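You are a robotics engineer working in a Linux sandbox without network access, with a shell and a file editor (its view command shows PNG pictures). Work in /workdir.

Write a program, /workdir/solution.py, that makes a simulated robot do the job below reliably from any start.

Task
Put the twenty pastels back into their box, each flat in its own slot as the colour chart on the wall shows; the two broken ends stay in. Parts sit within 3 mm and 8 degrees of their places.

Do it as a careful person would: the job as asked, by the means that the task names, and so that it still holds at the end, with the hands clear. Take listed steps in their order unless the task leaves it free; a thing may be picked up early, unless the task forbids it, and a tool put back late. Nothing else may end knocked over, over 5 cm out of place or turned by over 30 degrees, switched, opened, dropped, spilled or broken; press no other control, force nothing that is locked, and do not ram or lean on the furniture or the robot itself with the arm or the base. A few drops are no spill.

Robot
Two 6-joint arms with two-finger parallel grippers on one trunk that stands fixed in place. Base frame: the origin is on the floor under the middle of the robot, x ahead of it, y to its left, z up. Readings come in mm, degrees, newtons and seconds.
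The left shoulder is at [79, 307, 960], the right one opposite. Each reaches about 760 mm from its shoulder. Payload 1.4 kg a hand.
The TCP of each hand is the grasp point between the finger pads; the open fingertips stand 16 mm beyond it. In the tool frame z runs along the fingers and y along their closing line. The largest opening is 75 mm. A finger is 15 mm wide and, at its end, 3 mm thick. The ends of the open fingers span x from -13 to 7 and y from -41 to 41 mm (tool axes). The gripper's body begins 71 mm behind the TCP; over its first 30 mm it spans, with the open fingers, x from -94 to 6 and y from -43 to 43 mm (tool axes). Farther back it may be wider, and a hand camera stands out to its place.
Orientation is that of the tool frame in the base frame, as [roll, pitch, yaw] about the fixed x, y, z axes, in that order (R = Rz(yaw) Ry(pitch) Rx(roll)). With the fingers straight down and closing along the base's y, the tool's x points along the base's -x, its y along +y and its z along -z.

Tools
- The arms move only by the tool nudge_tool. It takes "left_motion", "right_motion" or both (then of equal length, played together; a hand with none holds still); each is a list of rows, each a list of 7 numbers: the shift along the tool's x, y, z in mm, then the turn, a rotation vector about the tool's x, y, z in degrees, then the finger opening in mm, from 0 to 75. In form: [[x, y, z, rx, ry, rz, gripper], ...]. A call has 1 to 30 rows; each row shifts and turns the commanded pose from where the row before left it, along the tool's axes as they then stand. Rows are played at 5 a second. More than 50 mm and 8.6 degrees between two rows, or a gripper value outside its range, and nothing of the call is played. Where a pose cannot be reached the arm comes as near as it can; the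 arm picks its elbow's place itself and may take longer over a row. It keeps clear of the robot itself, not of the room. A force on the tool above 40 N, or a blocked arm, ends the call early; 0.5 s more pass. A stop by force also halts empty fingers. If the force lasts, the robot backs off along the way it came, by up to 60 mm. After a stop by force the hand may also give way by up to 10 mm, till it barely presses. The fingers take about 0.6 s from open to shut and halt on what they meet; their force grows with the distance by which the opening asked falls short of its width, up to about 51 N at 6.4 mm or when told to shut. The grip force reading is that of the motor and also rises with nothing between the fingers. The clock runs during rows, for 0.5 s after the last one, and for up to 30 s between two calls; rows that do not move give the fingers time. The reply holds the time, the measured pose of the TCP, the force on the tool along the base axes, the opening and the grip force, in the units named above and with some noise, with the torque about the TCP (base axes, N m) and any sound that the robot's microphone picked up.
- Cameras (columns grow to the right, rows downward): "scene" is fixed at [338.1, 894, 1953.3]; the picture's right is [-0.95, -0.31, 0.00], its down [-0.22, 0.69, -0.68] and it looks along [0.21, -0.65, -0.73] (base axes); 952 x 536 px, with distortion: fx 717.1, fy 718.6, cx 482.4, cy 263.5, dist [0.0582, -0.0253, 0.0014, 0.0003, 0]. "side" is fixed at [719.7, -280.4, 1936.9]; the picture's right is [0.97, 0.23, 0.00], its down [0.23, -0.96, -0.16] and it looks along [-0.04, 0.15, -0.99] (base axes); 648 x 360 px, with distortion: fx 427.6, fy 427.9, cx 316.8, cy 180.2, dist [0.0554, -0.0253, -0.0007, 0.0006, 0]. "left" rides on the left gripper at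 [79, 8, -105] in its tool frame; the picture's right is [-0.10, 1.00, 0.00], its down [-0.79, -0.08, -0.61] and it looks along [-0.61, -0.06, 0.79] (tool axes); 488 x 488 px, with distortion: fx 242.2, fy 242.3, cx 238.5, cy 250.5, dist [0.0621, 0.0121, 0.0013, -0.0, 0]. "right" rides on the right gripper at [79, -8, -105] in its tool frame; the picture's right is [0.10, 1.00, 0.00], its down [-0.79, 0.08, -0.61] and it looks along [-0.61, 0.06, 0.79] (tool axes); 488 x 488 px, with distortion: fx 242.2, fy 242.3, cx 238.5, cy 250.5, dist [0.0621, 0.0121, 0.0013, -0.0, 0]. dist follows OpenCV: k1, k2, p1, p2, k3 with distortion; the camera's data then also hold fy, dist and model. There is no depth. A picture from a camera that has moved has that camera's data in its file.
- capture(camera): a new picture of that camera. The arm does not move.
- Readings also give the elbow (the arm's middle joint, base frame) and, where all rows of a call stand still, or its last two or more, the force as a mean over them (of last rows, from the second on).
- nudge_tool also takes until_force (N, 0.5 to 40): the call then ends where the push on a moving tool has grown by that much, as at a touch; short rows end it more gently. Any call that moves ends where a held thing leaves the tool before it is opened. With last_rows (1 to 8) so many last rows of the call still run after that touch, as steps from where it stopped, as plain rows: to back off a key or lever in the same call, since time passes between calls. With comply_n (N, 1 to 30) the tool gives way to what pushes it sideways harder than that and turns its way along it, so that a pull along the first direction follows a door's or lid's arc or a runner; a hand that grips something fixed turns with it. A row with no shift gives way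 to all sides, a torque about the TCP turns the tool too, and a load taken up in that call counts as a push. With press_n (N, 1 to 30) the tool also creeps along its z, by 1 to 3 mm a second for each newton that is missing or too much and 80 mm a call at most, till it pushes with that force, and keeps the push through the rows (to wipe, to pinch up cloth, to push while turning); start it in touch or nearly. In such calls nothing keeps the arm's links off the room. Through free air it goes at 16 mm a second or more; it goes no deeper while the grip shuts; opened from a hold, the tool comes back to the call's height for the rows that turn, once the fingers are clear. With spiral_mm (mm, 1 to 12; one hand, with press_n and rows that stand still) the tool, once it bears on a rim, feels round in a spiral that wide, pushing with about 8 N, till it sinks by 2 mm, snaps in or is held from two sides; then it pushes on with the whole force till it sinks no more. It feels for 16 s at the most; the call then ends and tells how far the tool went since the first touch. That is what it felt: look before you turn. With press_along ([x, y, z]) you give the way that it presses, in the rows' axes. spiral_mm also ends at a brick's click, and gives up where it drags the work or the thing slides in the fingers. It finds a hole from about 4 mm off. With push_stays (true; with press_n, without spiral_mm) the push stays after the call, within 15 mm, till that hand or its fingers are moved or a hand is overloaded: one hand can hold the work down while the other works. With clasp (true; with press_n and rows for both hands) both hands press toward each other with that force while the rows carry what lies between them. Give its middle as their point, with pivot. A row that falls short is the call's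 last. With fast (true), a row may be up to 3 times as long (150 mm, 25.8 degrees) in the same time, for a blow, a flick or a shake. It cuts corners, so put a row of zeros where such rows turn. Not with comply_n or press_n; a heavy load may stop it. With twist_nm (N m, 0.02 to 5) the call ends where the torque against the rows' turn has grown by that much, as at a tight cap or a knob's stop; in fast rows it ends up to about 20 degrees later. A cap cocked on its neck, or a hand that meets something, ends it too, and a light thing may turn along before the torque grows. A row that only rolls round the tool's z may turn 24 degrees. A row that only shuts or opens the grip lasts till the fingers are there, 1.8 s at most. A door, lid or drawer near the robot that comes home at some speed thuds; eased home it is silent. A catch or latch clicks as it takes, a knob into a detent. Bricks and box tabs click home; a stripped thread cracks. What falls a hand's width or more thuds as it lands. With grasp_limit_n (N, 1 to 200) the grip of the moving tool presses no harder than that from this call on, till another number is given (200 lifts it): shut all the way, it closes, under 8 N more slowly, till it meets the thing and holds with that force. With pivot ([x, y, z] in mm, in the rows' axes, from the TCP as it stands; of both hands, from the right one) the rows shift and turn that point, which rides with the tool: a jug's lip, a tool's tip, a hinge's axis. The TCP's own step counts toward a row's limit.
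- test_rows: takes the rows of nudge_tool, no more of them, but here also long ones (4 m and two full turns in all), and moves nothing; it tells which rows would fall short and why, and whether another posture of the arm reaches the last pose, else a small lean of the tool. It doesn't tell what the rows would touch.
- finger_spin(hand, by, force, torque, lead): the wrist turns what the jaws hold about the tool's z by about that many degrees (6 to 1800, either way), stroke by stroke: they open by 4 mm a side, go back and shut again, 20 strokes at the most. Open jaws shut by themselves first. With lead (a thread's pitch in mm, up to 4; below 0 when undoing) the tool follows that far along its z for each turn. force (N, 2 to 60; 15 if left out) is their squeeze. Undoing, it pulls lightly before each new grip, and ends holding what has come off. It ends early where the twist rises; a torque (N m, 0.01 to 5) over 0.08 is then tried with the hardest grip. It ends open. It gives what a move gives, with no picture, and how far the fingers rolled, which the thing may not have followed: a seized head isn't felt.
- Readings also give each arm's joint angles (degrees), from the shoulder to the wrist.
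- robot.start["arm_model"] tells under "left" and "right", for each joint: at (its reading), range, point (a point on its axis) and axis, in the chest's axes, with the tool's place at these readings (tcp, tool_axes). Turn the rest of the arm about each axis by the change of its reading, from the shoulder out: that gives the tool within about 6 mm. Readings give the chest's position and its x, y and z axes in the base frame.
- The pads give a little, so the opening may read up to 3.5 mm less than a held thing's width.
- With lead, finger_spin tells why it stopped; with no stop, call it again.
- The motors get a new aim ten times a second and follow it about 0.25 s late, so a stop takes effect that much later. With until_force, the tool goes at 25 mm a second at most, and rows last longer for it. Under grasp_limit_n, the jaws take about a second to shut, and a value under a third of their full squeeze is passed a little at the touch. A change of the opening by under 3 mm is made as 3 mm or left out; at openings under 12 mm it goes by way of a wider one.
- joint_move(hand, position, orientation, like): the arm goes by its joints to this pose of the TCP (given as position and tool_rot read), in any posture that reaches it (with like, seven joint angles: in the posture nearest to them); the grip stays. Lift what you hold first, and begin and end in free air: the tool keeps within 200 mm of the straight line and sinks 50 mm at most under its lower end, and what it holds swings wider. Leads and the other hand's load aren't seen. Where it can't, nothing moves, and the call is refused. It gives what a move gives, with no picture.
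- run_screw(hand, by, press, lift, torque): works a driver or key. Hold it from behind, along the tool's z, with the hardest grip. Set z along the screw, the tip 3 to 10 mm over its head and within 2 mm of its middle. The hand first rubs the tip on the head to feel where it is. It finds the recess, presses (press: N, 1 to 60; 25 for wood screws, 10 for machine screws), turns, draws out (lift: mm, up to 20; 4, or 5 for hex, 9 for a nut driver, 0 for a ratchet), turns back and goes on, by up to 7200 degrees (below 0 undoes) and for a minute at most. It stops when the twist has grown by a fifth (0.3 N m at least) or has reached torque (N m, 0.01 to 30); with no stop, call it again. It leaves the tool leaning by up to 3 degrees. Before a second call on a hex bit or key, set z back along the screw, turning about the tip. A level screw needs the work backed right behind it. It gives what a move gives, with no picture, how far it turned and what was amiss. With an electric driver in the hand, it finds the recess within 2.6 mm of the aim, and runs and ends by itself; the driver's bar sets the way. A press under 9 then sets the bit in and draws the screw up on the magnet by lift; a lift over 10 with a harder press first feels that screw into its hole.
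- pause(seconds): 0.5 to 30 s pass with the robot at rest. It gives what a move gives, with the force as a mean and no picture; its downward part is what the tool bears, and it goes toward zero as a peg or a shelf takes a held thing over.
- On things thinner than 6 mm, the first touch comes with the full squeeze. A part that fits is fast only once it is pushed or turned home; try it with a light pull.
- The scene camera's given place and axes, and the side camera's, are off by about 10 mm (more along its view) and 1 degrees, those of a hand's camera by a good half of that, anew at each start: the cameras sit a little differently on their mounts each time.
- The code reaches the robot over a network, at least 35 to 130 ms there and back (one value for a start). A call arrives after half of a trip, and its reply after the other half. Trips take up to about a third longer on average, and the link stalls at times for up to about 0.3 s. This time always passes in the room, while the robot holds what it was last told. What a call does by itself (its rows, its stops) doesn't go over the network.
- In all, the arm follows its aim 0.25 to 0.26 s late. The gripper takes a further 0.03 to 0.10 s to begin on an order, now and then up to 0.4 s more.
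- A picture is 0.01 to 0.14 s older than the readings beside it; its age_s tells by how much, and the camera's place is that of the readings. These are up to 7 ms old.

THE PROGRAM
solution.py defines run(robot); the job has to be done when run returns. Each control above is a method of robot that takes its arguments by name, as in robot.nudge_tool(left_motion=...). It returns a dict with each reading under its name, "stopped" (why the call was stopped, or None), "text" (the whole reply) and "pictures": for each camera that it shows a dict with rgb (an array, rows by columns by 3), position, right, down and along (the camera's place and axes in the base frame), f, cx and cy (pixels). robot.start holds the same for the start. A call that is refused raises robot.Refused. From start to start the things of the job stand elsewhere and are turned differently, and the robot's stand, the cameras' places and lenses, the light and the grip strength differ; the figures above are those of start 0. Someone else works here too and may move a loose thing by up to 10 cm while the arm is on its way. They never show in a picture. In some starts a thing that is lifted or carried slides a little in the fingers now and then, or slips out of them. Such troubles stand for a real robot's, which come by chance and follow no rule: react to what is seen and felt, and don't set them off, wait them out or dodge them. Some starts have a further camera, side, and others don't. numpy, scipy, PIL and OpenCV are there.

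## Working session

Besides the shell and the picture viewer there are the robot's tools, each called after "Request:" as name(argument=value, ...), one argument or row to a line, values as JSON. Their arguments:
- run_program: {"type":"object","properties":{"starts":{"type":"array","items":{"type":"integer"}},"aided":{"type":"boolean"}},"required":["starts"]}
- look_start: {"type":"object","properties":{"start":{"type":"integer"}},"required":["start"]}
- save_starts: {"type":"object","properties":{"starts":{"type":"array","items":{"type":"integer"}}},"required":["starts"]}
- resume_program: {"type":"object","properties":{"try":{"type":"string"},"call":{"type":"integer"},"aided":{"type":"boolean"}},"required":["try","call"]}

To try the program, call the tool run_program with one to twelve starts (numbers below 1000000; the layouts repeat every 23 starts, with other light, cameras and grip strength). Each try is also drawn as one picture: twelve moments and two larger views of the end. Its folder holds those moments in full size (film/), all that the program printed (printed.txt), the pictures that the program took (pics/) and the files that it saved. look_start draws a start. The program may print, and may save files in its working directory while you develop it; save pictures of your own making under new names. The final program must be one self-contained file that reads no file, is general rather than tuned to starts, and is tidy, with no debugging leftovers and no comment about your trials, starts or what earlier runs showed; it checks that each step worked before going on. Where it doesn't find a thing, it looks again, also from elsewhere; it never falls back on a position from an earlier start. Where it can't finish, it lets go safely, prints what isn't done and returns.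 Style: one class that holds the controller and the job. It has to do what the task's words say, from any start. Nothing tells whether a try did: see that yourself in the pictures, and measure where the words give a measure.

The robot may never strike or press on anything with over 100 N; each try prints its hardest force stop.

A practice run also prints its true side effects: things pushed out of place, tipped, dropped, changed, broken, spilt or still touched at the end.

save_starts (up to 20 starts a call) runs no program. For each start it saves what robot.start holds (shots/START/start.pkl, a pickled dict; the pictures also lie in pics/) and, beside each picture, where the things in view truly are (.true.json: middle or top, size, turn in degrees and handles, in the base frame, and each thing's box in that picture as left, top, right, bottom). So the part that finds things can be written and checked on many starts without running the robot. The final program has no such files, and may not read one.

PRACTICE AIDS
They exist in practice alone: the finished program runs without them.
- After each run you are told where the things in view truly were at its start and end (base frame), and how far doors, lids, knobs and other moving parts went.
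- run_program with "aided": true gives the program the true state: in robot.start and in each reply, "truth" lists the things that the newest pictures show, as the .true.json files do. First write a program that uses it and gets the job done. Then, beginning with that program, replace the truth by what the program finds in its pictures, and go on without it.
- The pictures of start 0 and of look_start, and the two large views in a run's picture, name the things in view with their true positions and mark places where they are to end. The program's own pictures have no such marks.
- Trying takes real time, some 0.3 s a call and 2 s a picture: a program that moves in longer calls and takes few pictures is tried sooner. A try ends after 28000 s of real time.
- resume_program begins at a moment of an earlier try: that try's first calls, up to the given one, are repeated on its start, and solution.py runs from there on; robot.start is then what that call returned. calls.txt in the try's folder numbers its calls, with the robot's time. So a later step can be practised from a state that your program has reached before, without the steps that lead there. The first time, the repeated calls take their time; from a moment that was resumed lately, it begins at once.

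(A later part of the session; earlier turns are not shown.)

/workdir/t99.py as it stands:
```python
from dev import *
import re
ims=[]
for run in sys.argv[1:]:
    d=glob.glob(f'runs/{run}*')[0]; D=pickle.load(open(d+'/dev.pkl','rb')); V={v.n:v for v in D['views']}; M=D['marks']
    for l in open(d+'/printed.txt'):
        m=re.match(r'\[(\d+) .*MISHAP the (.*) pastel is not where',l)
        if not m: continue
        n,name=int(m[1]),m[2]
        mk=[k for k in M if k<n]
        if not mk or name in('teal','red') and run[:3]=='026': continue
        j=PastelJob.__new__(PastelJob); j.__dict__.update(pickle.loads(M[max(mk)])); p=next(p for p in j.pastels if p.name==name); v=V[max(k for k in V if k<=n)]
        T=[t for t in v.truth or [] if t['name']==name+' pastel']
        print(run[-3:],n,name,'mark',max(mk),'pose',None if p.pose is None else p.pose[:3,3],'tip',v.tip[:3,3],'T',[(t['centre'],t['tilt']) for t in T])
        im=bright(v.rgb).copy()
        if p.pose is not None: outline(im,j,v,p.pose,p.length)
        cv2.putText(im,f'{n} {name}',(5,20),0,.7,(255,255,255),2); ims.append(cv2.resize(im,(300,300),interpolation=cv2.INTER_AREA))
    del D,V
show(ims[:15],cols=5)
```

```bash
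cd /workdir; cat p6_plan.py p8_job.py harness.py
```

```text
    # ------------------------------------------------------------------ planning

    def map_table(self, views):
        """Note for each place how far it is from the table's edge and from the things that are not of the job."""
        tones, seen, self.grid = self.table_map(views, TABLE)
        free = seen & (np.abs(tones[..., :2]) < (0.25, 0.38)).all(2)
        free |= self.box_distance(self.box, self.grid) < 12
        for pastel in self.pastels:
            if pastel.pose is not None:
                free |= self.pastel_distance(pastel, self.grid) < 10
        free = cv2.morphologyEx(np.uint8(free), cv2.MORPH_CLOSE, np.ones((4, 4)))
        self.room = 4 * (distance_transform_edt(free) - distance_transform_edt(1 - free))

    def table_room(self, points):
        return map_coordinates(self.room, ((points[..., :2] - self.grid[0, 0, :2]) / 4).T, order=1).T

    @staticmethod
    def box_distance(box, points):
        return (np.abs(apply(inverse(box), points)[..., :2]) - BOX).max(-1)

    @staticmethod
    def pastel_distance(pastel, points):
        local = apply(inverse(pastel.pose), points)
        return np.hypot(np.maximum(np.abs(local[..., 0]) - pastel.length / 2 + 3, 0), local[..., 1]) - SIDE / 2

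    def loose_room(self, points, pastel, boxes):
        """How far points are from the other pastels on the table and from the box at these poses."""
        return np.min([self.box_distance(box, points) for box in boxes]
                      + [self.pastel_distance(other, points) for other in self.pastels
                         if other is not pastel and other.pose is not None and not other.home], 0)

    @staticmethod
    def grasp_pose(pose, grasp):
        height = TABLE + (BITE if height_of(pose) < SIDE else FOAM) + 6 * abs(np.sin(np.radians(grasp.lean)))
        place = pose @ flat(0, 0, grasp.turn, 0) @ flat(grasp.shift, 0, 0, 0)
        return tool_pose((*place[:2, 3], height), yaw_of(place), grasp.lean, grasp.roll)

    def grasp_ease(self, pose, grasp):
        tip = self.grasp_pose(pose, grasp)
        ease = self.ease(grasp.arm, raised(tip, 25))
        return ease if ease < 0 else min(ease, self.ease(grasp.arm, tip))

    def grasp_opening(self, pastel, grasp):
        """The opening that leaves the fingers most room around the pastel, and that room."""
        tip = self.grasp_pose(pastel.pose, grasp)
        width = pastel.length + 3 if grasp.turn % 180 else SIDE
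        if height_of(pastel.pose) > SIDE:
            return width + 11, -5.0 * bool(grasp.turn % 180)
        options = []
        for play in (10, 8, 6, 4):
            points = apply(tip, [(x, side * (width / 2 + play + 4), 0) for x in (-12, 0, 10) for side in (-1, 1)])
            options.append((min(play, self.loose_room(points, pastel, [self.box]).min()), min(width + 2 * play, 75)))
        return max(options)[::-1]

    @staticmethod
    def make_entry(pastel, grasp):
        """The pose in the box in which the end that the fingers are near, tilted down, is about to enter its slot."""
        outward = np.sign(pastel.slot[1])
        back = (pastel.slot_length - pastel.size) / 2 if pastel.worn else BACK / 2 if pastel.size < SHORT else BACK
        point = np.r_[pastel.slot + (0, outward * (pastel.slot_length / 2 - back)), FOAM]
        return Record(point=point, outward=outward, pose=twist([*point, -outward * TILT, 0, 0])
                      @ flat(0, -outward * pastel.size / 2, 90 * outward * np.sign(grasp.shift), SIDE / 2))

    def entry_ease(self, box, pastel, grasp):
        centre = flat(0, 0, 0, TABLE + SIDE / 2)
        tip = (box @ self.make_entry(pastel, grasp).pose @ inverse(centre)
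               @ self.grasp_pose(centre, make_grasp(grasp.arm, 0, grasp.lean, 0, grasp.shift)))
        return min(self.ease(grasp.arm, raised(tip, rise)) for rise in (16, -10))

    @staticmethod
    def end_grasps(pastel, arm, leans, turns):
        shift = pastel.size / 2 - HOLD - 3 * pastel.worn
        return [make_grasp(arm, turn, lean, 0, side * shift) for lean, turn, side in product(leans, turns, (1, -1))]

    @staticmethod
    def slot_pose(pastel, along, lean):
        """The pose in the box of shut fingers that stand on the foam in line with a slot, this far out from its inner end."""
        x, y = pastel.slot + (min(lean / 5, 3), np.sign(pastel.slot[1]) * (along - pastel.slot_length / 2))
        return tool_pose((x, y, FOAM + 6.5 * np.sin(np.radians(lean))), 0, lean)

    def find_shover(self, pastel):
        """The arm, and its lean, that best reaches the foam around this pastel's slot."""
        options = []
        for arm, lean in product(self.arms, range(15, 42, 5)):
            ease = min(self.ease(arm, self.box @ raised(self.slot_pose(pastel, along, lean), rise))
                       for along, rise in product((-BEHIND, 11), (25, -6)))
            options.append((100 * min(ease, 0) + min(ease, 5) - 0.5 * lean + 6 * (arm is self.busy), arm, lean))
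        return max(options, key=lambda option: option[0])[1:]

    def placers(self, box, pastel):
        """For each arm that reaches the pastel's slot, the grasp with the least lean that does."""
        return list(filter(None, (next((grasp for grasp in self.end_grasps(pastel, arm, LEANS, [0])
                                        if self.entry_ease(box, pastel, grasp) > 0), None) for arm in self.arms)))

    def plan_work(self):
        """Choose where the box has to be drawn for the arms to reach all of its slots."""
        outline = np.array([(x * BOX[0], y * BOX[1], 0) for x in np.linspace(-1, 1, 9) for y in (-1, 1)])
        options = []
        for slant in (0, -0.09, 0.09, -0.18, 0.18):
            poses = []
            for distance in range(0, 400, 8):
                pose = self.home @ flat(-distance, slant * distance, 0, 0)
                room = self.table_room(apply(pose, outline if slant else outline[:2] * (1, 0.6, 1)))
                hand = pose @ tool_pose((self.pastels[9].slot[0] - 8, 0, FOAM), 0, 30)
                if distance > 30 and min(room.min(), self.trunk_room(hand)) < 1:
                    break
                poses.append((distance, pose))
            for distance, pose in poses[::-4][:3]:
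                self.work = pose
                lean = max(min((abs(grasp.lean) for grasp in self.placers(pose, self.pastels[k])), default=90) for k in (0, 10))
                options.append((lean + 50 * abs(slant) + 0.02 * distance, pose))
        self.work = min(options, key=lambda option: option[0])[1]

    def lane(self):
        """Poses of the box on its way to where it is filled."""
        return [frame(self.work[:3, :3], place) for place in np.linspace(self.box[:3, 3], self.work[:3, 3], 12)]

    def plan_placing(self, pastel):
        """A grasp by which the pastel can go straight into its slot, or None."""
        options = []
        for arm in self.arms if height_of(pastel.pose) < SIDE else ():
            for grasp in self.end_grasps(pastel, arm, LEANS, (0, 180)):
                ease = self.grasp_ease(pastel.pose, grasp)
                room = self.grasp_opening(pastel, grasp)[1] if ease > 2 * pastel.fumbles else 0
                entry = self.entry_ease(self.box, pastel, grasp) if room > 1 else 0
                if entry > 0:
                    options.append((min(ease, 6) + min(entry, 8) + min(room, 5) - 0.4 * abs(grasp.lean)
                                    + (arm is self.busy), grasp))
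        return max(options, key=lambda option: option[0], default=(0, None))[1]

    def find_spot(self, pastel, grasp, placer):
        """A free pose on the table where the one grasp can lay the pastel and the other take it, or None."""
        places = self.grid[::4, ::4].reshape(-1, 3)
        far = np.max([np.hypot(*(places - arm.point[0])[:, :2].T) for arm in (grasp.arm, placer.arm)], 0)
        usable = (self.table_room(places) > 25) & (far < 620)
        places, far, boxes, spots = places[usable], far[usable], self.lane(), []
        for yaw in range(0, 180, 30):
            points = places[:, None] + apply(flat(0, 0, yaw, 0), [(x, 0, 0) for x in (-25, -12, 0, 12, 25)])
            room = np.minimum(self.loose_room(points, pastel, boxes), self.table_room(points) - 10).min(1)
            cost = np.abs(far - 400) + 0.2 * np.hypot(*(places - self.work[:3, 3])[:, :2].T) - 12 * np.minimum(room, 32)
            spots += [(cost[k], flat(*places[k, :2], yaw, TABLE + SIDE / 2)) for k in np.nonzero(room > 22)[0]]
        level = make_grasp(grasp.arm, grasp.turn, grasp.lean)
        for _, spot in sorted(spots, key=lambda option: option[0])[:300]:
            poses = (spot, spot @ flat(0, 0, 180, 0))
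            if any(self.grasp_ease(pose, placer) > 3 for pose in poses):
                for pose in poses:
                    if self.grasp_ease(pose, level) > 2:
                        return pose
        return None

    def plan_ferrying(self, pastel):
        """A grasp, and a free spot where it can lay the pastel, if possible for an arm that reaches its slot."""
        grasps = []
        for arm, turn, lean, roll in product(self.arms, (0, 180, 90, 270), (0, 14, 26, 38, -14, -26), (0, 10, -10)):
            grasp = make_grasp(arm, turn, lean, roll)
            ease = self.grasp_ease(pastel.pose, grasp)
            if ease > 0:
                room = self.grasp_opening(pastel, grasp)[1]
                grasps.append((abs(lean) + 1.5 * abs(roll) + 20 * bool(turn % 180) - 8 * min(room, 5)
                               - (2 + 3 * pastel.fumbles) * min(ease, 6), grasp))
        placers = self.placers(self.lane()[-1], pastel)
        options = [(cost + 0.7 * abs(placer.lean) + 6 * (placer.arm is not grasp.arm), grasp, placer)
                   for cost, grasp in sorted(grasps, key=lambda option: option[0])[:5] for placer in placers]
        options += [(cost + 100, grasp, make_grasp(grasp.arm)) for cost, grasp in grasps]
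        for _, grasp, placer in sorted(options, key=lambda option: option[0])[:14]:
            spot = self.find_spot(pastel, grasp, placer)
            if spot is not None:
                return grasp, spot
        raise Mishap(f'there is no way to fetch the {pastel.name} pastel')

    # ------------------------------------------------------------------ the job

    def attempt(self, step, *arguments):
        """Do a step; after a mishap, get the hands empty."""
        try:
            step(*arguments)
        except (Mishap, self.robot.Refused) as mishap:
            self.say('MISHAP', str(mishap))
            for arm in self.arms:
                self.empty(arm)

    def empty(self, arm):
        """Lay down what the hand still holds, or note where it was lost."""
        for _ in range(3):
            if arm.held is None:
                return
            if arm.grip < 3:
                arm.held.pastel.last = arm.lost
                break
            try:
                self.lay(arm, arm.held.origin)
            except (Mishap, self.robot.Refused):
                continue
        arm.held = None
        self.fingers(arm, 40)

    def take_stock(self):
        views = self.survey()
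        self.identify(views)
        rough = self.spot_box(views)
        self.box = self.fit_box(views, rough)
        if self.box is None:
            self.box = rough
            self.find_box()
        self.home = self.box = flattened(self.box)
        self.map_table(views)
        self.plan_work()
        self.say('missing', [p.name for p in self.pastels if p.pose is None], self.home[:2, 3], self.work[:2, 3])

    def in_lane(self, pastel):
        return pastel.pose is None or min(self.box_distance(box, apply(pastel.pose, self.corners(pastel.size))).min()
                                          for box in self.lane()) < 14

    def clear(self, pastel):
        pastel.tries += 1
        if pastel.pose is None:
            self.search(pastel)
        if self.in_lane(pastel):
            self.ferry(pastel)

    def fetch_box(self):
        """Clear the way, and draw the box to where the hands reach all of its slots."""
        pulls = 0
        for _ in range(5):
            while blocking := [pastel for pastel in self.pastels if pastel.tries < 4 and self.in_lane(pastel)]:
                self.attempt(self.clear, min(blocking, key=lambda pastel: (pastel.tries, self.crowding(pastel))))
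            self.identify([self.watch((self.box[:3, 3] + self.work[:3, 3]) / 2)])
            self.find_box()
            if not pulls and apart(self.box, self.home) > 20:
                self.home = self.box
                self.plan_work()
            if not any(pastel.tries < 4 and self.in_lane(pastel) for pastel in self.pastels):
                self.mark()
                pulls += 1
                self.attempt(self.pull_box)
            self.say('box off', apply(inverse(self.work), self.box[:3, 3]), yaw_of(self.box) - yaw_of(self.work))
            if apart(self.box, self.work) < 25:
                return

    def crowding(self, pastel):
        """How awkward it is to take this pastel next: for its neighbours, or for a change of hands."""
        if pastel.pose is None:
            return 0
        room = self.loose_room(apply(pastel.pose, [(0, -15, 0), (0, 15, 0)]), pastel, [self.box]).min()
        return max(8 - room, 0) - 0.004 * self.busy.side * pastel.pose[1, 3]

    def advance(self, loose):
        """Put the handiest of these pastels into its slot, or at least bring it nearer to that."""
        drift = apply(inverse(self.work), self.box[:3, 3])[1]
        loose.sort(key=lambda pastel: 5 * pastel.tries + self.crowding(pastel) + 0.15 * drift * np.sign(pastel.slot[1])
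                   - 12 * (pastel.pose is None)
                   - 99 * (pastel.entered or pastel.pose is not None and height_of(pastel.pose) > SIDE))
        pastel = loose[0]
        pastel.tries += 1
        if self.box_lost:
            self.find_box()
        if not pastel.entered:
            if pastel.pose is None:
                self.search(pastel)
            grasp = self.plan_placing(pastel)
            if grasp is None:
                return self.ferry(pastel)
            self.pick(pastel, grasp)
            self.enter(grasp.arm)
        self.seat(pastel)

    def review(self):
        """Look at the filled slots once more; a pastel that doesn't show flat in its own is taken up again."""
        unseen = [pastel for pastel in self.pastels if pastel.home]
        while unseen:
            first = min(unseen, key=lambda pastel: abs(pastel.slot[0] - max(other.slot[0] for other in unseen) + 19))
            arm, _, over = self.face(first)
            view = self.hover(arm, over)
            states = {pastel.index: self.slot_state(view, pastel) for pastel in unseen if abs(pastel.slot[0] - first.slot[0]) < 45}
            self.say('REVIEW', first.name, {self.pastels[k].name: s for k, s in states.items()})
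            first.home = states[first.index] == 'flat'
            unseen = [pastel for pastel in unseen if pastel is not first and states.get(pastel.index) != 'flat']
            self.rise(arm, CARRY)

    def fill_box(self):
        for pastel in self.pastels:
            pastel.tries = 0
        for last in (False, True):
            while loose := [pastel for pastel in self.pastels if not pastel.home and pastel.tries < 10]:
                self.mark()
                self.attempt(self.advance, loose)
            if not last:
                self.mark()
                self.attempt(self.review)

    def return_box(self):
        for _ in range(4):
            self.find_box()
            self.say('box from home', apply(inverse(self.home), self.box[:3, 3]), yaw_of(self.box) - yaw_of(self.home))
            if apart(self.box, self.home) < 25:
                return
            self.mark()
            self.attempt(self.push_box)

    def withdraw(self):
        for arm in self.arms:
            self.empty(arm)
            self.travel(arm, self.around(arm, *REST), 75)

    def run(self):
        for step in (self.take_stock, self.fetch_box, self.fill_box, self.return_box, self.withdraw):
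            if self.home is not None or step in (self.take_stock, self.withdraw):
                try:
                    step()
                except (Mishap, self.robot.Refused) as mishap:
                    print('Broke off a step:', mishap)
        left = [pastel.name for pastel in self.pastels if not pastel.home]
        print('Not in their slots: ' + ', '.join(left) if left else 'All twenty pastels are in their slots.')
        if self.home is not None and apart(self.box, self.home) > 40:
            print('The box is not back in its place.')

import pickle, time, traceback
np.set_printoptions(suppress=True, linewidth=220, formatter={'float': lambda x: f'{x:.2f}'})
LIMIT=1700
class Limit(Exception): pass
class Spy:
    def __init__(s, robot): s.r=robot; s.start=robot.start; s.Refused=robot.Refused; s.log=[]; s.n=0; s.last=robot.start
    def __getattr__(s, name):
        def call(**k):
            if len(s.log)>=LIMIT: raise Limit()
            r=getattr(s.r,name)(**k); s.n+=1
            s.log.append((s.n,name,k,{a:b for a,b in r.items() if a not in('pictures','text') and (a!='truth' or name=='capture')}))
            s.truth=r.get('truth')
            if r.get('heard'):
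                print(f'[{s.n} 0s] HEARD',r['heard'])
                if 'crash' in str(r['heard']): s.broke=True
            if 'time_s' in r and name!='capture': s.last=r
            return r
        return call
class Dev(PastelJob):
    views=[]; marks={}
    def look(s, arm):
        v=PastelJob.look(s,arm); v.n=s.robot.n; v.truth=s.robot.log[-1][3].get('truth'); v.box=getattr(s,'box',None); v.homes=[p.home for p in s.pastels]; v.held=arm.held and (arm.held.pastel.index,arm.held.pose.copy()); v.width=arm.width
        for u in s.views[-40:-30]: u.tones=None
        s.views.append(v); return v
    def search(s,pastel):
        if s.robot.__dict__.get('broke') and pastel.tries>2: pastel.tries=99; raise Mishap('given up '+pastel.name)
        PastelJob.search(s,pastel)
    def say(s,*a): print(f'[{s.robot.n} {s.robot.last.get("time_s",0):.0f}s]',*[f'{x:.2f}' if isinstance(x,float) else x for x in a])
    def rep(s,arm,entry,what):
        hold=arm.held.pose@flat(0,0,arm.held.grasp.turn,0); P=inverse(s.box)@arm.tip@hold; off=apply(P@inverse(entry.pose),entry.point)-entry.point
        s.say('  ',what,'off',off,'mid',P[2,3],'rot',np.degrees(turn_of(P[:3,:3]@entry.pose[:3,:3].T)),'w',arm.width,arm.grip,'b',arm.held.pose[1,3],s.true(arm.held.pastel,what=='press'))
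    def true(s,pastel,fresh=False):
        if 'truth' not in s.robot.start: return ''
        T=s.robot.truth; return ''.join(f"T z={t['centre'][2]:.0f} tilt={t['tilt']} foot={t['foot_top_z'][0]-760:.0f}" for t in T or [] if t['name']==pastel.name+' pastel')
    def state(s): return {k:v for k,v in s.__dict__.items() if k not in('robot','dbg')}
    def mark(s): s.marks[s.robot.n]=pickle.dumps(s.state())
    def dump(s):
        for v in s.views: v.tones=None
        pickle.dump(dict(views=s.views,log=s.robot.log,state=s.state(),marks=s.marks),open('dev.pkl','wb'))
def run(robot):
    if RESUME: j=Dev.__new__(Dev); j.robot=Spy(robot)
    else: j=Dev(Spy(robot))
    try:
        if RESUME:
            import base64,zlib; j.robot.n=RESUME[0]; j.__dict__.update(pickle.loads(zlib.decompress(base64.b64decode(RESUME[1]))))
        experiment(j)
    except Limit: print('call limit')
    except Exception: traceback.print_exc(file=__import__('sys').stdout)
    finally: j.dump(); print('\n'.join(['.'*150]*14))
```

```bash
cd /workdir; cat p7_act.py; cat t70.py dev.py
```

```text
    # ------------------------------------------------------------------ handling the pastels

    def approach(self, pastel, grasp):
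        """Bring the open fingers over the pastel, and its pose up to date from there."""
        arm = grasp.arm
        self.use(arm)
        for _ in range(3):
            expected, pastel.last = pastel.pose, pastel.pose[:3, 3]
            self.travel(arm, raised(self.grasp_pose(expected, grasp), 30), self.grasp_opening(pastel, grasp)[0])
            view = self.look(arm)
            if height_of(expected) > SIDE:
                before = self.box
                self.track_box(view)
                pastel.pose = self.box @ inverse(before) @ expected
            seen = self.find_near(view, pastel)
            if seen is not None or height_of(expected) < SIDE:
                pastel.pose = seen
            if pastel.pose is None:
                pastel.misses.append(expected)
                break
            if self.grasp_ease(pastel.pose, grasp) < -2.2:
                raise Mishap(f'the {pastel.name} pastel lies out of reach for this grasp')
            if apart(pastel.pose, expected) < 12 and pastel.pose[:2, 0] @ expected[:2, 0] > 0.97:
                return
        raise Mishap(f'the {pastel.name} pastel is not where it was')

    def pick(self, pastel, grasp):
        arm = grasp.arm
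        pastel.fumbles += 1
        self.approach(pastel, grasp)
        order = self.prime(arm)
        origin, pastel.pose = pastel.pose, None
        goal, opening, on_table = self.grasp_pose(origin, grasp), arm.opening, height_of(origin) < SIDE
        if not on_table:
            tips = apply(inverse(self.box) @ goal, [(0, side * (opening / 2 + 4), 0) for side in (-1, 1)])[:, :2]
            goal[:3, 3] -= self.box[:3, :2] @ (tips - tips.clip(2 - BOX, BOX - 2)).sum(0).clip(-4, 4)
            pastel.entered = apart(origin, self.on_slot(pastel)) < 20
        for attempt in range(6):
            self.settle(arm, raised(goal, 0 if on_table else -2), on_table)
            miss = arm.tip[:3, 3] - goal[:3, 3]
            self.say('settle', miss, arm.lag)
            if ((abs(miss[2]) < 1.1 + 0.2 * attempt if on_table else miss[2] < 0.3 + 0.8 * attempt)
                    and np.hypot(*miss[:2]) < 3.5 + 0.5 * attempt):
                break
            self.rise(arm, height_of(goal) + 24)
        else:
            raise Mishap(f'the fingers do not get down beside the {pastel.name} pastel')
        widths = pastel.size + np.arange(1, -3, -1) if grasp.turn % 180 else [SIDE] if on_table else [DIAGONAL, SIDE]
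        if not self.grip(arm, [order + round(width - SIDE) for width in widths]):
            self.fingers(arm, opening)
            self.rise(arm, CARRY)
            pastel.misses.append(origin)
            raise Mishap(f'the fingers have missed the {pastel.name} pastel')
        level = inverse(self.grasp_pose(origin, make_grasp(arm, grasp.turn, grasp.lean))) @ origin
        middle = apply(inverse(arm.tip), origin[:3, 3]) * (1, 0, 1)
        arm.held = Record(pastel=pastel, grasp=grasp, origin=origin, pose=frame(level[:3, :3], middle))
        self.rise(arm, height_of(goal) + 36)
        self.check_hold(arm)
        pastel.entered, pastel.fumbles = False, 0

    def prime(self, arm):
        """The order that makes the fingers press lightly on a pastel.

        They move in whole millimetres from where they stand, and a hard grip crushes it. Each long stroke shifts that
        grid, so they are shut and opened till it suits."""
        opening = arm.opening
        for attempt in range(16):
            if 0.45 < arm.width % 1 < 0.96:
                self.say('primed', attempt, arm.width)
                return max(7.9, 7.35 + arm.width % 1)
            self.play(arm, [arm.aim] * 3, [0, 75 if attempt % 3 == 2 else 45, opening])
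        return 8.3

    def grip(self, arm, orders):
        """Shut the fingers to these openings in turn, till they hold something."""
        for order in orders:
            if order + 3.5 > arm.width:
                self.fingers(arm, order + 5)
            self.fingers(arm, order)
            self.say('grip', order, arm.width, arm.grip)
            if self.holds(arm):
                return True
        return False

    @staticmethod
    def holds(arm):
        return arm.grip > 4

    def check_hold(self, arm):
        if not self.holds(arm):
            arm.lost = arm.tip[:3, 3]
            raise Mishap(f'the {arm.held.pastel.name} pastel is not properly in the fingers')

    def lay(self, arm, pose):
        pastel, tip = arm.held.pastel, pose @ inverse(arm.held.pose)
        self.travel(arm, raised(tip, 25))
        self.settle(arm, raised(tip, -1), False)
        laid = arm.tip @ arm.held.pose
        self.say('lay', height_of(laid) - 5)
        self.fingers(arm, min(arm.width + 16, 75))
        arm.held, pastel.pose = None, flat(*laid[:2, 3], yaw_of(laid), TABLE + SIDE / 2)
        self.rise(arm, 40)

    def ferry(self, pastel):
        """Move a pastel to a spot that is out of the box's way, and from where it can be put in."""
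        grasp, spot = self.plan_ferrying(pastel)
        self.say('FERRY', pastel.name, grasp.arm.hand, grasp.turn, grasp.lean, grasp.roll, pastel.pose[:3, 3], spot[:2, 3])
        self.pick(pastel, grasp)
        grasp.arm.held.origin = spot
        self.lay(grasp.arm, spot)

    def hover(self, arm, place):
        """Bring the hand to this pose over the box, and the box's pose up to date from there; gives the picture."""
        for _ in range(3):
            self.settle(arm, self.box @ place)
            view = self.look(arm)
            self.track_box(view)
            if apart(arm.tip, self.box @ place) < 8:
                break
        return view

    def dip(self, arm, entry, shift):
        """Lower the held pastel's outer end onto its slot; gives how far off that end is seen to be."""
        hold = arm.held.pose @ flat(0, 0, arm.held.grasp.turn, 0)
        self.settle(arm, self.box @ frame(position=shift) @ entry.pose @ inverse(hold), False)
        self.check_hold(arm)
        self.rep(arm, entry, 'read')
        view = self.look(arm)
        self.track_box(view)
        self.centre_hold(view)
        self.rep(arm, entry, 'dip')
        hold = arm.held.pose @ flat(0, 0, arm.held.grasp.turn, 0)
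        return apply(inverse(self.box) @ arm.tip @ hold @ inverse(entry.pose), entry.point) - entry.point

    def press(self, arm, entry, off):
        """Press the low end down into the slot; gives how high over the foam the pastel's axis then is at the fingers."""
        held = arm.held
        aside = self.box[:3, 1] * entry.outward * (BACK / 2 - entry.outward * off[1] + 4) * (held.pastel.size < SHORT)
        slide = [frame(position=part * aside) @ raised(arm.tip, part * max(-3.5 - off[2], 0)) for part in (0.25, 0.5, 0.75, 1)]
        down = [raised(slide[-1], part * min(-7 - max(off[2], -3.5), -2)) for part in (0.3, 0.6, 1)]
        self.push(arm, slide * bool(aside.any()) + down, 3)
        self.rep(arm, entry, 'press')
        hold = held.pose @ flat(0, 0, held.grasp.turn, 0)
        return apply(inverse(self.box) @ arm.tip @ hold, (held.grasp.shift, 0, 0))[2] - FOAM

    def enter(self, arm):
        """Get the outer end of the held pastel into its slot, and let go of it there."""
        held, pastel = arm.held, arm.held.pastel
        entry = self.make_entry(pastel, held.grasp)
        self.say('INSERT', pastel.name, arm.hand, held.grasp.lean, int(held.grasp.shift))
        over = raised(entry.pose @ inverse(held.pose @ flat(0, 0, held.grasp.turn, 0)), 16)
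        self.travel(arm, self.box @ raised(over, 20))
        self.centre_hold(self.hover(arm, over))
        if self.entry_ease(self.box, pastel, held.grasp) < -3:
            raise Mishap(f'the slot of the {pastel.name} pastel is out of reach')
        shift, presses = np.array([0, 0, -4.0]), 0
        along = 1.2 if pastel.worn else 2 if pastel.size < SHORT else 3
        for attempt in range(14):
            off = self.dip(arm, entry, shift)
            if abs(off[0]) < 0.5 + 0.02 * attempt and abs(off[1]) < along and off[2] < -1.5 + 0.1 * attempt:
                height = self.press(arm, entry, off)
                self.say('pressed', height)
                if height < 3.1 - 0.6 * presses:
                    self.fingers(arm, 16)
                    arm.held, pastel.entered, pastel.misses = None, True, []
                    return self.rise(arm, FOAM + 30)
                presses += 1
            shift[:2] -= (0.5 if attempt < 3 else 0.3) * off[:2].clip(-2, 2)
            self.rise(arm, over[2, 3])
            if presses == 2:
                break
        raise Mishap(f'the {pastel.name} pastel does not go into its slot')

    def on_slot(self, pastel):
        return self.box @ flat(*pastel.slot, 90, FOAM + SIDE / 2)

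    def shove(self, arm, pastel, lean, beyond):
        """Push the pastel's raised end along until it drops, by opening the fingers behind it."""
        self.settle(arm, self.box @ raised(self.slot_pose(pastel, -BEHIND, lean), 3), False)
        place = apply(inverse(self.box), arm.tip[:3, 3])
        gap = (pastel.slot[1] - place[1]) * np.sign(pastel.slot[1]) - pastel.slot_length / 2
        self.say('   shove from', place[0] - pastel.slot[0], gap, place[2] - FOAM, arm.hand, lean, self.true(pastel))
        reach = 2 * (gap + beyond - 3)
        self.fingers(arm, reach / 2, reach, 0)

    def pat(self, arm, pastel, lean, force):
        """Press the pastel down near its inner end; tells whether it feels level with the foam."""
        place = self.box @ self.slot_pose(pastel, 11, lean)
        self.push(arm, [raised(arm.tip, 10), raised(arm.tip, 20), raised(place, 23)])
        self.settle(arm, raised(place, -5), False)
        height = apply(inverse(self.box) @ arm.tip, FINGER[0, :4])[:, 2].min()
        if force and height > FOAM + 1.6:
            self.push(arm, [raised(arm.tip, -3), raised(arm.tip, -6)], force)
            height = apply(inverse(self.box) @ arm.tip, FINGER[0, :4])[:, 2].min()
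        self.say('PAT', pastel.name, height, force, self.true(pastel, True))
        self.rise(arm, FOAM + 30)
        return height < FOAM + 1.6

    def face(self, pastel):
        """Bring a hand with shut fingers over this pastel's slot; gives the arm, its lean and its pose for looking."""
        arm, lean = self.find_shover(pastel)
        over = raised(self.slot_pose(pastel, -BEHIND, lean), 25)
        self.use(arm)
        self.travel(arm, self.box @ raised(over, 20), 0)
        return arm, lean, over

    def seat(self, pastel):
        """Get a pastel that has entered its slot to lie flat in it; failing that, note where it is to be picked up."""
        arm, lean, over = self.face(pastel)
        level = False
        for attempt in range(4):
            state = self.slot_state(self.hover(arm, over), pastel)
            self.say('STATE', pastel.name, state, self.dbg[0], self.true(pastel))
            if state == 'flat' and level:
                pastel.home = True
                return
            if attempt == 3 or state != 'raised' and attempt > 1 - level:
                break
            if state == 'raised' and not level and (attempt or not pastel.worn):
                self.shove(arm, pastel, lean, 2 + attempt)
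            level = self.pat(arm, pastel, lean, 3 * attempt)
            self.push(arm, [self.box @ raised(over, 18)])
        pastel.entered, pastel.last = False, self.on_slot(pastel)[:3, 3]
        pastel.pose = None if state == 'empty' and level else self.on_slot(pastel)
        raise Mishap(f'the {pastel.name} pastel does not lie flat in its slot')

    def search(self, pastel):
        """Look for a pastel around where it last was, on the box, and then all over the table."""
        views = []
        places = [self.box[:3, 3]] if pastel.last is None else [pastel.last, self.box[:3, 3]]
        for yaw, place in product((0, 70, -70), places):
            views.append(self.watch(place, yaw))
            self.identify(views)
            if pastel.pose is not None:
                return
        found = [seen for view in views for seen in self.sightings(view, [pastel], FOAM)
                 if self.unlike(pastel, seen.colour, seen.length) < 4 and all(apart(seen.pose, miss) > 10 for miss in pastel.misses)]
        if found:
            pastel.pose = min(found, key=lambda seen: self.unlike(pastel, seen.colour, seen.length) + 10 * seen.misfit).pose
            return
        for arm in self.arms:
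            self.identify(self.sweep(arm))
            if pastel.pose is not None:
                return
        raise Mishap(f'the {pastel.name} pastel is nowhere to be seen')

    # ------------------------------------------------------------------ handling the box

    def track_box(self, view):
        """Bring the box's pose up to date from a close picture."""
        box = self.fit_box([view], self.box)
        if box is None:
            self.box_lost = True
            raise Mishap('the box is not where it was')
        self.say('box', apply(inverse(self.box), box[:3, 3])[:2], height_of(box), yaw_of(box) - yaw_of(self.box), self.share, 'drift', apply(inverse(self.work), box[:3, 3])[:2], yaw_of(box) - yaw_of(self.work))
        self.box = box

    def find_box(self):
        views = []
        for yaw in (0, 60, -60):
            views.append(self.watch(self.box[:3, 3], yaw))
            box = self.fit_box(views, self.box)
            box = self.fit_box(views, self.spot_box(views)) if box is None else box
            if box is not None:
                self.box, self.box_lost = flattened(box), False
                return
        raise Mishap('the box is nowhere to be seen')

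    def stroke(self, start, goal, along, height, choice):
        """The arm, and its poses from first to last, for leading the box by both fingertips at this place of it."""
        def tip(box, lean):
            return box @ tool_pose((along, 0, height + 6 * np.sin(np.radians(lean))), 0, lean)

        options = []
        for arm in self.arms:
            leans = [next((lean for lean in choice if self.ease(arm, tip(box, lean)) > 0), None) for box in (start, goal)]
            if None not in leans:
                options.append((sum(leans) - 0.01 * arm.side * start[1, 3], arm, leans))
        if not options:
            raise Mishap('the box is out of reach')
        _, arm, leans = min(options, key=lambda option: option[0])
        change = inverse(start) @ goal
        return arm, [tip(start @ frame(turn(part * turn_of(change[:3, :3])), part * change[:3, 3]), np.interp(part, (0, 1), leans))
                     for part in np.linspace(0, 1, int(apart(start, goal) / 11) + 2)]

    def pull_box(self):
        """Draw the box near, with a fingertip in each slot of its front row."""
        arm, tips = self.stroke(self.box, self.work @ flat(-8, 0, 0, 0), self.pastels[9].slot[0] + 5, FOAM - 5, range(30, 47, 2))
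        self.use(arm)
        self.travel(arm, raised(tips[0], 30), 64)
        self.settle(arm, raised(tips[0], -5), False)
        self.push(arm, [raised(tip, -7) for tip in tips])
        self.say('pulled', arm.hand, arm.tip[:3, 3] - tips[-1][:3, 3])
        self.fingers(arm, 64)
        self.rise(arm, CARRY)
        self.box = self.work
        self.find_box()

    def push_box(self):
        """Slide the box back to where it stood, with both fingertips on its front wall."""
        arm, tips = self.stroke(self.box @ flat(-12, 0, 0, 0), self.home, -BOX[0] - 5, 8, [*range(14, 47, 2), *range(12, -9, -2)])
        self.use(arm)
        self.travel(arm, raised(tips[0], 30), 70)
        self.settle(arm, tips[0])
        self.push(arm, tips)
        self.say('pushed', arm.hand, arm.tip[:3, 3] - tips[-1][:3, 3])
        self.push(arm, [tips[-1] @ frame(position=(0, 0, -back)) for back in (10, 25)])
        self.rise(arm, CARRY)
        self.box = self.home
        self.find_box()

import re,sys,glob
for d in sorted(glob.glob('runs/%s*'%sys.argv[1])):
    if not glob.glob(d+'/printed.txt'): continue
    L=open(d+'/printed.txt').read().split('\n'); print('==',d)
    cur=''; g=''; rows=[]; n=0
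    for l in L:
        m=re.match(r'\[(\d+) \d+s\] +(.*)',l)
        if not m:
            if l.strip('. '): rows.append((1,cur)); cur=''; rows.append((1,l[:170]))
            continue
        n,t=m.groups()
        T=re.search(r'T z=(-?\d+) tilt=(\S+)',t); T=f'{int(T[1])-760}/{float(T[2]):.0f}' if T else '?'
        if t.startswith('grip'): a=t.split(); g+=f' g{float(a[3]):.0f}' if float(a[1])<9 else f' G{float(a[1]):.1f}:{a[2]}/{float(a[3]):.0f}'
        elif t.startswith('INSERT'):
            rows.append((0,cur)); a=t.split(); cur=f'{n:>4} {" ".join(a[1:-3])[:9]:9} {a[-3][0]}{a[-2]:>3}{"+" if int(a[-1])>0 else "-"}{g} '; g=''
        elif t.startswith('dip') :
            o=re.search(r'off \[(.*?)\]',t)[1].split(); last=f'({float(o[0]):.1f},{float(o[1]):.1f},{float(o[2]):.1f}) {T}'; cur+='.'
        elif t.startswith('press '): pt=T
        elif t.startswith('pressed'): cur+=last+f' P{float(t.split()[1]):.1f} {pt}'
        elif t.startswith('shove from'): cur+=' S'
        elif t.startswith('STATE'):
            a=re.search(r'(flat|raised|hidden|empty) ',t); cur+=f' |{a[1][0].upper()} {T}'
        elif t.startswith('PAT'):
            h=re.search(r'(\d+\.\d+) \d',t)[1]; cur+=f' pat{float(h):.1f}'
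        elif t.startswith(('MISHAP','HEARD','box from','pushed','box off','ERR')): rows.append((1,cur)); cur=''; rows.append((1,f'{n:>4} {g} {t[:120]}')); g=''
        elif t.startswith('REVIEW'):
            bad=re.findall(r"'([a-z ]+)': '(raised|hidden|empty)'",t); rows.append((0,cur)); cur=''; rows.append((2,f'{n:>4} REVIEW {t[7:t.index("{")]} {bad}'))
        elif t.startswith('FERRY'): g=''
    rows.append((0,cur))
    for k,(f,r) in enumerate(rows):
        good=re.fullmatch(r'[^|G]*\|[RF][^|]* pat\S+ \|F (11/0|\?)',r) and r.count('P')==1 or f==2 and '[]' in r
        if r and (len(sys.argv)<3 or not good): print(r)
    txt='\n'.join(L); F=[float(x) for x in re.findall(r'grip [78]\.\d+ \S+ (\S+)',txt)]
    print('calls',n,'inserts',txt.count('INSERT'),'ferries',txt.count('FERRY'),'dips',txt.count(' dip off'),'primes',sum(map(int,re.findall(r'primed (\d+)',txt))),'grips',len(F),'mild',sum(f>24 for f in F),'max',max(F,default=0))
import pickle,sys,time,glob,os
from PIL import Image
def source():
    parts=sorted(glob.glob('/workdir/p[0-9]*_*.py')); s=open(parts[0]).read()
    s=s.replace("\n\n\ndef turn(vector)","\n"+open('/workdir/consts.py').read()+"\n\ndef turn(vector)",1)
    return s+''.join(open(p).read() for p in parts[1:])
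open('/workdir/v/_src.py','w').write(source()); exec(compile(source(),'/workdir/v/_src.py','exec'))
np.set_printoptions(suppress=True,linewidth=220,formatter={'float':lambda x:f'{x:6.2f}'})
def oldlog(path):
    L=pickle.load(open(path+'/log.pkl','rb')); j=PastelJob.__new__(PastelJob); j.robot=Record(start=L[0][2]); j.arms=[j.make_arm(h) for h in HANDS]
    import kin
    V=[]; last=L[0][2]; C=None; A={h:kin.Arm(last,h) for h in HANDS}
    for n,k,r in L:
        if 'left_position' in r: last=r; C=k.get('C')
        for a in j.arms:
            if n=='capture' and a.hand in r['pictures']:
                q=j.refine_joints(a,j.read_joints(a,last),j.picture_pose(r['pictures'][a.hand])@inverse(a.mount)); qc=np.degrees(A[a.hand].ik(C[a.hand],np.radians(q))[0]); sl=np.tanh((q-qc)/.3)
                V.append(Record(arm=a,q=q,qc=qc,slack=sl,rgb=r['pictures'][a.hand]['rgb'],pose=j.camera_pose(a,q),truth=r.get('truth'),width=last[a.hand+'_gripper_width']))
    for a in j.arms:
        j.find_fingers(a,[v for v in V if v.arm is a and v.width>70][:12])
    for v in V: v.clear=j.clear_mask(v.arm,v.width); v.pose=j.camera_pose(v.arm,v.q,v.slack)
    return j,V
def show(ims,name='a',cols=None):
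    if isinstance(ims,list):
        cols=cols or len(ims); ims=ims+[ims[0]*0]*(-len(ims)%cols); ims=np.vstack([np.hstack(ims[i:i+cols]) for i in range(0,len(ims),cols)])
    Image.fromarray(np.clip(ims,0,255).astype(np.uint8)).save(f'/workdir/v/{name}.png')
RUNS=[f'runs/007_start{s}' for s in range(101,109)]+['runs/006_start0','runs/006_start35']
def truth_of(V):
    T={}
    for v in V:
        for t in v.truth or []: T[t['name'].replace(' pastel','')]=t
    return T
def calibrated(r):
    if not os.path.exists(r+'/cal.pkl'):
        j,V=oldlog(r); W=j.calibrate([v for v in V if v.width>70][:24]); pickle.dump((j.arms,W,j.dbg),open(r+'/cal.pkl','wb'))
    j=PastelJob.__new__(PastelJob); j.arms,W,j.dbg=pickle.load(open(r+'/cal.pkl','rb')); return j,W
def prep(j,W):
    for a in j.arms:
        a.wood=np.array([.39,.56]); U=[v for v in W if v.arm is a]
        a.wood=np.median([j.wood_tone(v)[:2] for v in U],0)
        for v in U: v.tones=None
def similarity(A,B):
    M,_=cv2.estimateAffinePartial2D(np.float32(A),np.float32(B),method=cv2.LMEDS); return M
def outline(im,j,v,pose,L,z=1,col=(255,255,255),off=(0,0)):
    c=(j.pixels(v,apply(pose,j.corners(L)))+.5-off)*z-.5; cv2.polylines(im,[np.round(cv2.convexHull(c.astype(np.float32))*16).astype(np.int32)],True,col,1,cv2.LINE_AA,4); return tuple(c.max(0).astype(int))
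def mkp(j): j.pastels=[Record(name=n,colour=np.array(c),length=L,slot=np.array([x,y],float),slot_length=sl,home=False,pose=None) for n,c,L,x,y,sl in CHART]
def load(r):
    D=pickle.load(open(glob.glob(f'/workdir/runs/{r}*')[0]+'/dev.pkl','rb')); j=PastelJob.__new__(PastelJob); j.__dict__.update(D['state']); return j,{v.n:v for v in D['views']},D['log']
def bright(im,g=.6): return (255*(im/255)**g).astype(np.uint8)
def trace(j,L):
    C={}; Q={}; out=[]
    for n,name,k,r in L:
        if name=='joint_move': C[k['hand']]=frame(Rotation.from_euler('xyz',k['orientation'],degrees=True).as_matrix(),k['position'])
        for a in j.arms:
            rows=k.get(a.hand+'_motion')
            if rows:
                A=[j.ideal_joints(a,C[a.hand])]
                for row in rows: C[a.hand]=C[a.hand]@twist(row[:6]); A.append(j.ideal_joints(a,C[a.hand]))
                out.append(Record(n=n,arm=a,aims=np.array(A),q0=Q[a.hand],q=j.ideal_joints(a,j.read_pose(a,r)),r=r))
            if a.hand+'_position' in r and name!='capture': Q[a.hand]=j.ideal_joints(a,j.read_pose(a,r))
    return out
```

```bash
cd /workdir; python3 t70.py 037_start129 | cut -c1-170 | head -90
```

```text
== runs/037_start129
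 196  g10 box off [1.96 0.21 0.00] 1.62
 203 dark brow r  0- g33 .(0.3,-1.0,-5.4) 20/9 P0.8 19/9 |R 16/11 S pat14.9 |F 11/0
 233 magenta   r  0+ g32 .(0.2,0.6,-4.9) 20/10 P-1.8 17/10 |R 16/11 S pat15.1 |F 11/0
 263 sienna    r 15- g33 ....(0.4,-0.5,-4.6) 21/10 P-1.9 16/10 |R 16/11 S pat14.9 |F 11/0
 304 red       r  0+ g32 ..(0.5,0.4,-4.4) 21/10 P-2.0 17/10 |R 16/11 S pat14.9 |F 11/0
 337 light ora r  0+ g32 ..(0.5,-0.0,-2.5) ? P-1.8 ? |R ? S pat15.2 |F ?
 374 violet    r  0+ g33 ...(0.2,-0.1,-3.6) 21/10 P-1.6 17/10 |R 16/11 S pat15.0 |F 11/0
 410 ochre     r -8+ g33 ...(0.1,-0.2,-2.0) ? P-1.7 ? |F ? pat15.1 |F ?
 443 dark gree r -8- g32 .(-0.5,-1.6,-7.5) 18/10 P-2.0 17/10 |R 16/11 S pat15.1 |F 11/0
 502 teal      l 28- g11 g32 .(-0.1,-1.2,-3.2) 23/10 P-0.9 19/10 |R 16/11 S pat14.7 |F 11/0
 565 yellow    l 22- g10 g12 .....(0.5,-0.1,-3.1) 22/4 P2.5 22/4 |R 20/0 S pat23.0 |E 20/0 pat20.6 |R 20/0 S pat2.8 |R 16/90
 621  MISHAP the yellow pastel does not lie flat in its slot
 663 dark grey l  0- g28 g34 .(0.2,-0.8,-2.2) 23/10 P-0.3 19/10 |R 20/0 S pat18.0 |R 20/0 S pat15.1 |R 20/0 pat17.0 |R 20/0
 704  MISHAP the dark grey pastel does not lie flat in its slot
 724  G12.2:12.00/1 g10 MISHAP the umber pastel is not where it was
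 736  MISHAP the umber pastel is not where it was
 742  MISHAP the umber pastel is not where it was
 751 royal blu l  0- g33 .(-0.3,0.1,-3.9) 22/10 P-2.5 17/10 |R 16/11 S pat21.7 |R 16/10 S pat14.6 |F 11/0
 791 black     l  0- g32 ..(0.2,-0.4,-4.5) 21/10 P-1.9 17/10 |F 11/0 pat14.3 |F 11/0
 851  g32 MISHAP the umber pastel is not where it was
 861 light gre l  8- g32 .....(0.1,-1.6,-2.2) 24/9 P-2.7 17/9 |R 16/11 S pat15.4 |F 11/0
 907 navy blue l  0- g9 .....(0.1,-2.1,-1.6) 24/10 P-2.2 17/10 |R 17/11 S pat14.4 |F 11/0
 949 sky blue  l  0- g31 ...(0.2,-0.6,-4.1) 22/10 P-3.0 17/10 |R 16/11 S pat14.9 |F 11/0
1046  MISHAP the umber pastel is not where it was
1053 dark grey r  0+ g10 .(0.1,0.8,-4.6) 21/10 P-2.4 17/10 |R 16/11 S pat14.4 |F 11/0
1101 yellow    l 15- g9 g11 .(0.3,-2.3,-1.8) 25/91 P-1.1 19/91 |R 16/90 S pat20.3 |R 16/90 S pat17.0 |F 11/90
1201  G12.1:11.70/0 g0 MISHAP the fingers have missed the umber pastel
1265  g9 MISHAP the umber pastel is not where it was
1301 dark oran r  0+ g16 g32 ..(0.1,0.3,-3.1) 21/7 P-1.0 17/8 |R 16/11 S pat15.1 |F 11/0
1426  MISHAP the umber pastel is not where it was
1517  g10 MISHAP the umber pastel is not where it was
1660  g12 MISHAP the umber pastel is not where it was
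call limit
calls 1697 inserts 19 ferries 34 dips 44 primes 34 grips 52 mild 25 max 33.9
```

```bash
cd /workdir; grep -n "drift" runs/037_start129/printed.txt | awk 'NR%6==0' | cut -c1-130 | head -40; grep -n "box off\|pulled\|missing" runs/037_start1*/printed.txt | cut -c1-200
```

```text
62:[239 403s] box [0.19 -0.09] -0.05 -0.04 0.98 drift [-1.88 0.89] 2.02
84:[275 456s] box [0.26 -0.06] -0.31 -0.04 0.96 drift [-2.56 1.04] 1.91
107:[313 512s] box [-0.22 -0.12] 0.06 0.01 0.98 drift [-1.44 0.61] 2.16
130:[354 577s] box [0.09 -0.06] -0.34 0.19 0.95 drift [-1.21 0.12] 2.28
154:[394 642s] box [0.65 0.11] -0.24 -0.04 0.95 drift [-0.37 0.38] 2.34
176:[430 699s] box [-0.34 -0.88] -0.26 0.22 0.96 drift [-0.58 0.08] 2.36
211:[506 825s] box [-0.28 -0.68] 0.12 -0.37 0.88 drift [-0.64 0.57] 2.24
245:[574 936s] box [0.05 -0.18] 0.66 -0.09 0.87 drift [-0.56 0.38] 2.50
263:[602 976s] box [0.49 0.26] 0.57 0.11 0.77 drift [2.21 7.91] 4.82
293:[669 1085s] box [0.92 -0.24] 0.18 0.07 0.94 drift [16.20 -6.43] 14.06
314:[709 1149s] box [-1.37 0.92] -0.15 -0.09 0.98 drift [13.35 -5.53] 14.61
347:[795 1283s] box [-1.72 -0.57] 0.22 -0.27 0.92 drift [9.87 -6.55] 15.10
375:[867 1390s] box [0.16 0.41] 0.54 0.02 0.92 drift [9.67 -6.75] 14.97
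395:[898 1436s] box [0.09 0.32] -0.35 0.18 0.95 drift [8.21 -5.05] 15.62
415:[925 1478s] box [-0.09 -0.04] -0.12 -0.03 0.94 drift [8.77 -6.52] 15.43
437:[961 1531s] box [-0.34 -0.37] 0.24 -0.08 0.93 drift [9.23 -7.11] 15.30
482:[1076 1714s] box [0.47 0.43] 0.51 -0.17 0.95 drift [7.93 -4.17] 15.59
522:[1189 1894s] box [-1.72 0.28] -0.13 0.19 0.98 drift [8.14 -3.56] 15.73
runs/037_start129/printed.txt:1:[76 98s] missing [] [728.74 0.70] [466.53 -38.09]
runs/037_start129/printed.txt:38:[188 325s] pulled left [7.66 -2.49 -1.96]
runs/037_start129/printed.txt:39:[196 338s] box off [1.96 0.21 0.00] 1.62
runs/037_start130/printed.txt:1:[76 100s] missing [] [676.50 55.71] [436.91 41.62]
runs/037_start130/printed.txt:32:[201 357s] pulled left [12.63 -4.90 0.13]
runs/037_start130/printed.txt:33:[207 364s] box off [6.82 -1.64 0.00] 2.47
runs/037_start131/printed.txt:1:[76 98s] missing [] [630.48 -98.76] [358.87 -113.32]
runs/037_start131/printed.txt:34:[172 293s] box off [270.58 2.14 0.00] 0.16
runs/037_start131/printed.txt:36:[186 316s] box off [52.09 3.97 0.00] 1.10
runs/037_start131/printed.txt:38:[197 331s] box off [52.99 6.51 0.00] 1.81
runs/037_start131/printed.txt:40:[208 346s] box off [53.17 13.04 0.00] 2.43
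runs/037_start131/printed.txt:41:[214 352s] box off [61.89 19.63 0.00] 1.07
runs/037_start132/printed.txt:1:[76 98s] missing [] [631.63 55.44] [432.11 41.61]
runs/037_start132/printed.txt:35:[181 310s] pulled left [9.25 -2.39 -0.09]
runs/037_start132/printed.txt:36:[187 317s] box off [4.23 -3.51 0.00] 1.72
runs/037_start133/printed.txt:1:[76 99s] missing [] [728.13 1.14] [463.20 9.72]
runs/037_start133/printed.txt:34:[173 283s] box off [262.87 -26.72 0.00] -0.17
runs/037_start133/printed.txt:40:[204 341s] pulled right [8.60 3.11 -2.12]
runs/037_start133/printed.txt:41:[212 355s] box off [4.46 2.81 0.00] 1.34
```

```bash
cd /workdir; grep -n "FERRY\|MISHAP" runs/037_start129/printed.txt | cut -c1-150 | sed -n '1,70p'; python3 t99.py 037_start129
```

```text
2:[76 98s] FERRY teal right 180 0 0 [528.63 -130.57 765.00] [416.00 -180.00]
7:[89 149s] FERRY magenta right 180 0 0 [406.47 -107.27 765.00] [464.00 -356.00]
13:[107 179s] FERRY dark brown right 0 14 0 [504.43 -62.21 765.00] [448.00 -404.00]
19:[122 203s] FERRY light orange right 180 0 10 [560.29 -58.01 765.00] [432.00 -292.00]
26:[141 237s] FERRY dark green right 0 0 0 [446.71 -13.18 765.00] [496.00 -212.00]
31:[155 259s] FERRY dark grey left 180 26 0 [549.72 25.15 765.00] [432.00 156.00]
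197:[466 757s] FERRY white right 0 0 -10 [581.14 -132.76 765.00] [448.00 -228.00]
202:[479 780s] FERRY light green right 0 14 0 [549.76 -208.15 765.00] [448.00 60.00]
223:[525 852s] FERRY peach left 0 0 0 [542.33 229.68 765.00] [464.00 220.00]
230:[542 885s] FERRY dark orange left 180 0 0 [404.60 188.80 765.00] [464.00 348.00]
273:[621 1005s] MISHAP the yellow pastel does not lie flat in its slot
274:[621 1005s] FERRY yellow left 180 38 0 [560.97 14.36 780.87] [464.00 284.00]
281:[636 1029s] FERRY sky blue left 0 0 -10 [601.42 211.90 765.00] [448.00 396.00]
312:[704 1138s] MISHAP the dark grey pastel does not lie flat in its slot
313:[704 1138s] FERRY dark grey right 0 0 0 [408.70 -37.20 780.72] [464.00 -276.00]
320:[724 1174s] MISHAP the umber pastel is not where it was
321:[736 1187s] MISHAP the umber pastel is not where it was
322:[742 1197s] MISHAP the umber pastel is not where it was
361:[814 1310s] FERRY navy blue left 0 0 -10 [599.71 115.38 765.00] [416.00 108.00]
368:[851 1362s] MISHAP the umber pastel is not where it was
447:[980 1562s] FERRY white right 0 0 0 [447.33 -228.57 765.00] [432.00 -148.00]
453:[995 1584s] FERRY peach left 0 0 0 [462.15 220.82 765.00] [416.00 76.00]
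459:[1013 1612s] FERRY dark orange left 180 0 0 [463.84 347.38 765.00] [416.00 124.00]
466:[1043 1662s] FERRY umber right 0 0 0 [462.83 -143.14 765.00] [448.00 -196.00]
467:[1046 1665s] MISHAP the umber pastel is not where it was
484:[1076 1714s] FERRY white right 0 0 0 [431.77 -149.30 765.00] [432.00 -148.00]
509:[1133 1798s] FERRY dark orange left 180 0 0 [415.66 123.64 765.00] [416.00 124.00]
515:[1148 1824s] FERRY peach right 180 0 0 [416.15 74.88 765.00] [448.00 -196.00]
521:[1186 1887s] FERRY umber right 0 0 -10 [531.34 -62.05 780.70] [464.00 -244.00]
529:[1201 1912s] MISHAP the fingers have missed the umber pastel
530:[1201 1912s] FERRY peach right 180 0 0 [448.06 -195.29 765.00] [448.00 -196.00]
535:[1215 1935s] FERRY white right 0 0 0 [432.63 -148.81 765.00] [432.00 -148.00]
540:[1230 1955s] FERRY dark orange left 180 0 0 [417.74 123.59 765.00] [416.00 76.00]
547:[1265 2007s] MISHAP the umber pastel is not where it was
548:[1265 2007s] FERRY peach right 180 0 0 [447.47 -196.39 765.00] [448.00 -196.00]
553:[1278 2027s] FERRY white right 0 0 0 [432.05 -148.94 765.00] [432.00 -148.00]
577:[1426 2241s] MISHAP the umber pastel is not where it was
578:[1426 2241s] FERRY peach right 180 0 0 [447.17 -196.35 765.00] [448.00 -196.00]
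583:[1439 2259s] FERRY white right 0 0 0 [432.53 -147.93 765.00] [432.00 -148.00]
588:[1517 2372s] MISHAP the umber pastel is not where it was
589:[1517 2372s] FERRY white right 0 0 0 [431.66 -148.18 765.00] [432.00 -148.00]
594:[1532 2396s] FERRY peach right 180 0 0 [447.57 -195.93 765.00] [448.00 -196.00]
599:[1660 2583s] MISHAP the umber pastel is not where it was
600:[1660 2583s] FERRY peach right 180 0 0 [447.78 -196.67 765.00] [448.00 -196.00]
605:[1673 2604s] FERRY white right 0 0 0 [431.83 -148.34 765.00] [448.00 -148.00]
611:[1689 2627s] FERRY peach right 180 0 0 [447.53 -195.98 765.00] [448.00 -196.00]
129 724 umber mark 721 pose [463.13 -143.80 765.00] tip [458.85 -159.33 791.48] T [([464.0, -145.0, 765.0], 0)]
129 736 umber mark 724 pose None tip [412.12 -101.73 792.41] T [([464.0, -145.0, 765.0], 0)]
129 742 umber mark 736 pose None tip [458.32 -151.19 789.38] T [([464.0, -145.0, 765.0], 0)]
129 851 umber mark 831 pose None tip [411.91 -102.26 791.66] T [([464.0, -145.0, 765.0], 0)]
129 1046 umber mark 1032 pose None tip [459.72 -144.38 792.10] T [([464.0, -145.0, 765.0], 0)]
129 1265 umber mark 1251 pose None tip [464.21 -130.69 794.35] T [([464.0, -145.0, 765.0], 0)]
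129 1426 umber mark 1328 pose None tip [337.51 -186.51 792.29] T [([464.0, -145.0, 765.0], 0)]
129 1517 umber mark 1457 pose None tip [343.88 114.55 795.00] T [([464.0, -145.0, 765.0], 0)]
129 1660 umber mark 1545 pose None tip [432.16 -98.61 792.83] T [([464.0, -145.0, 765.0], 0)]
```

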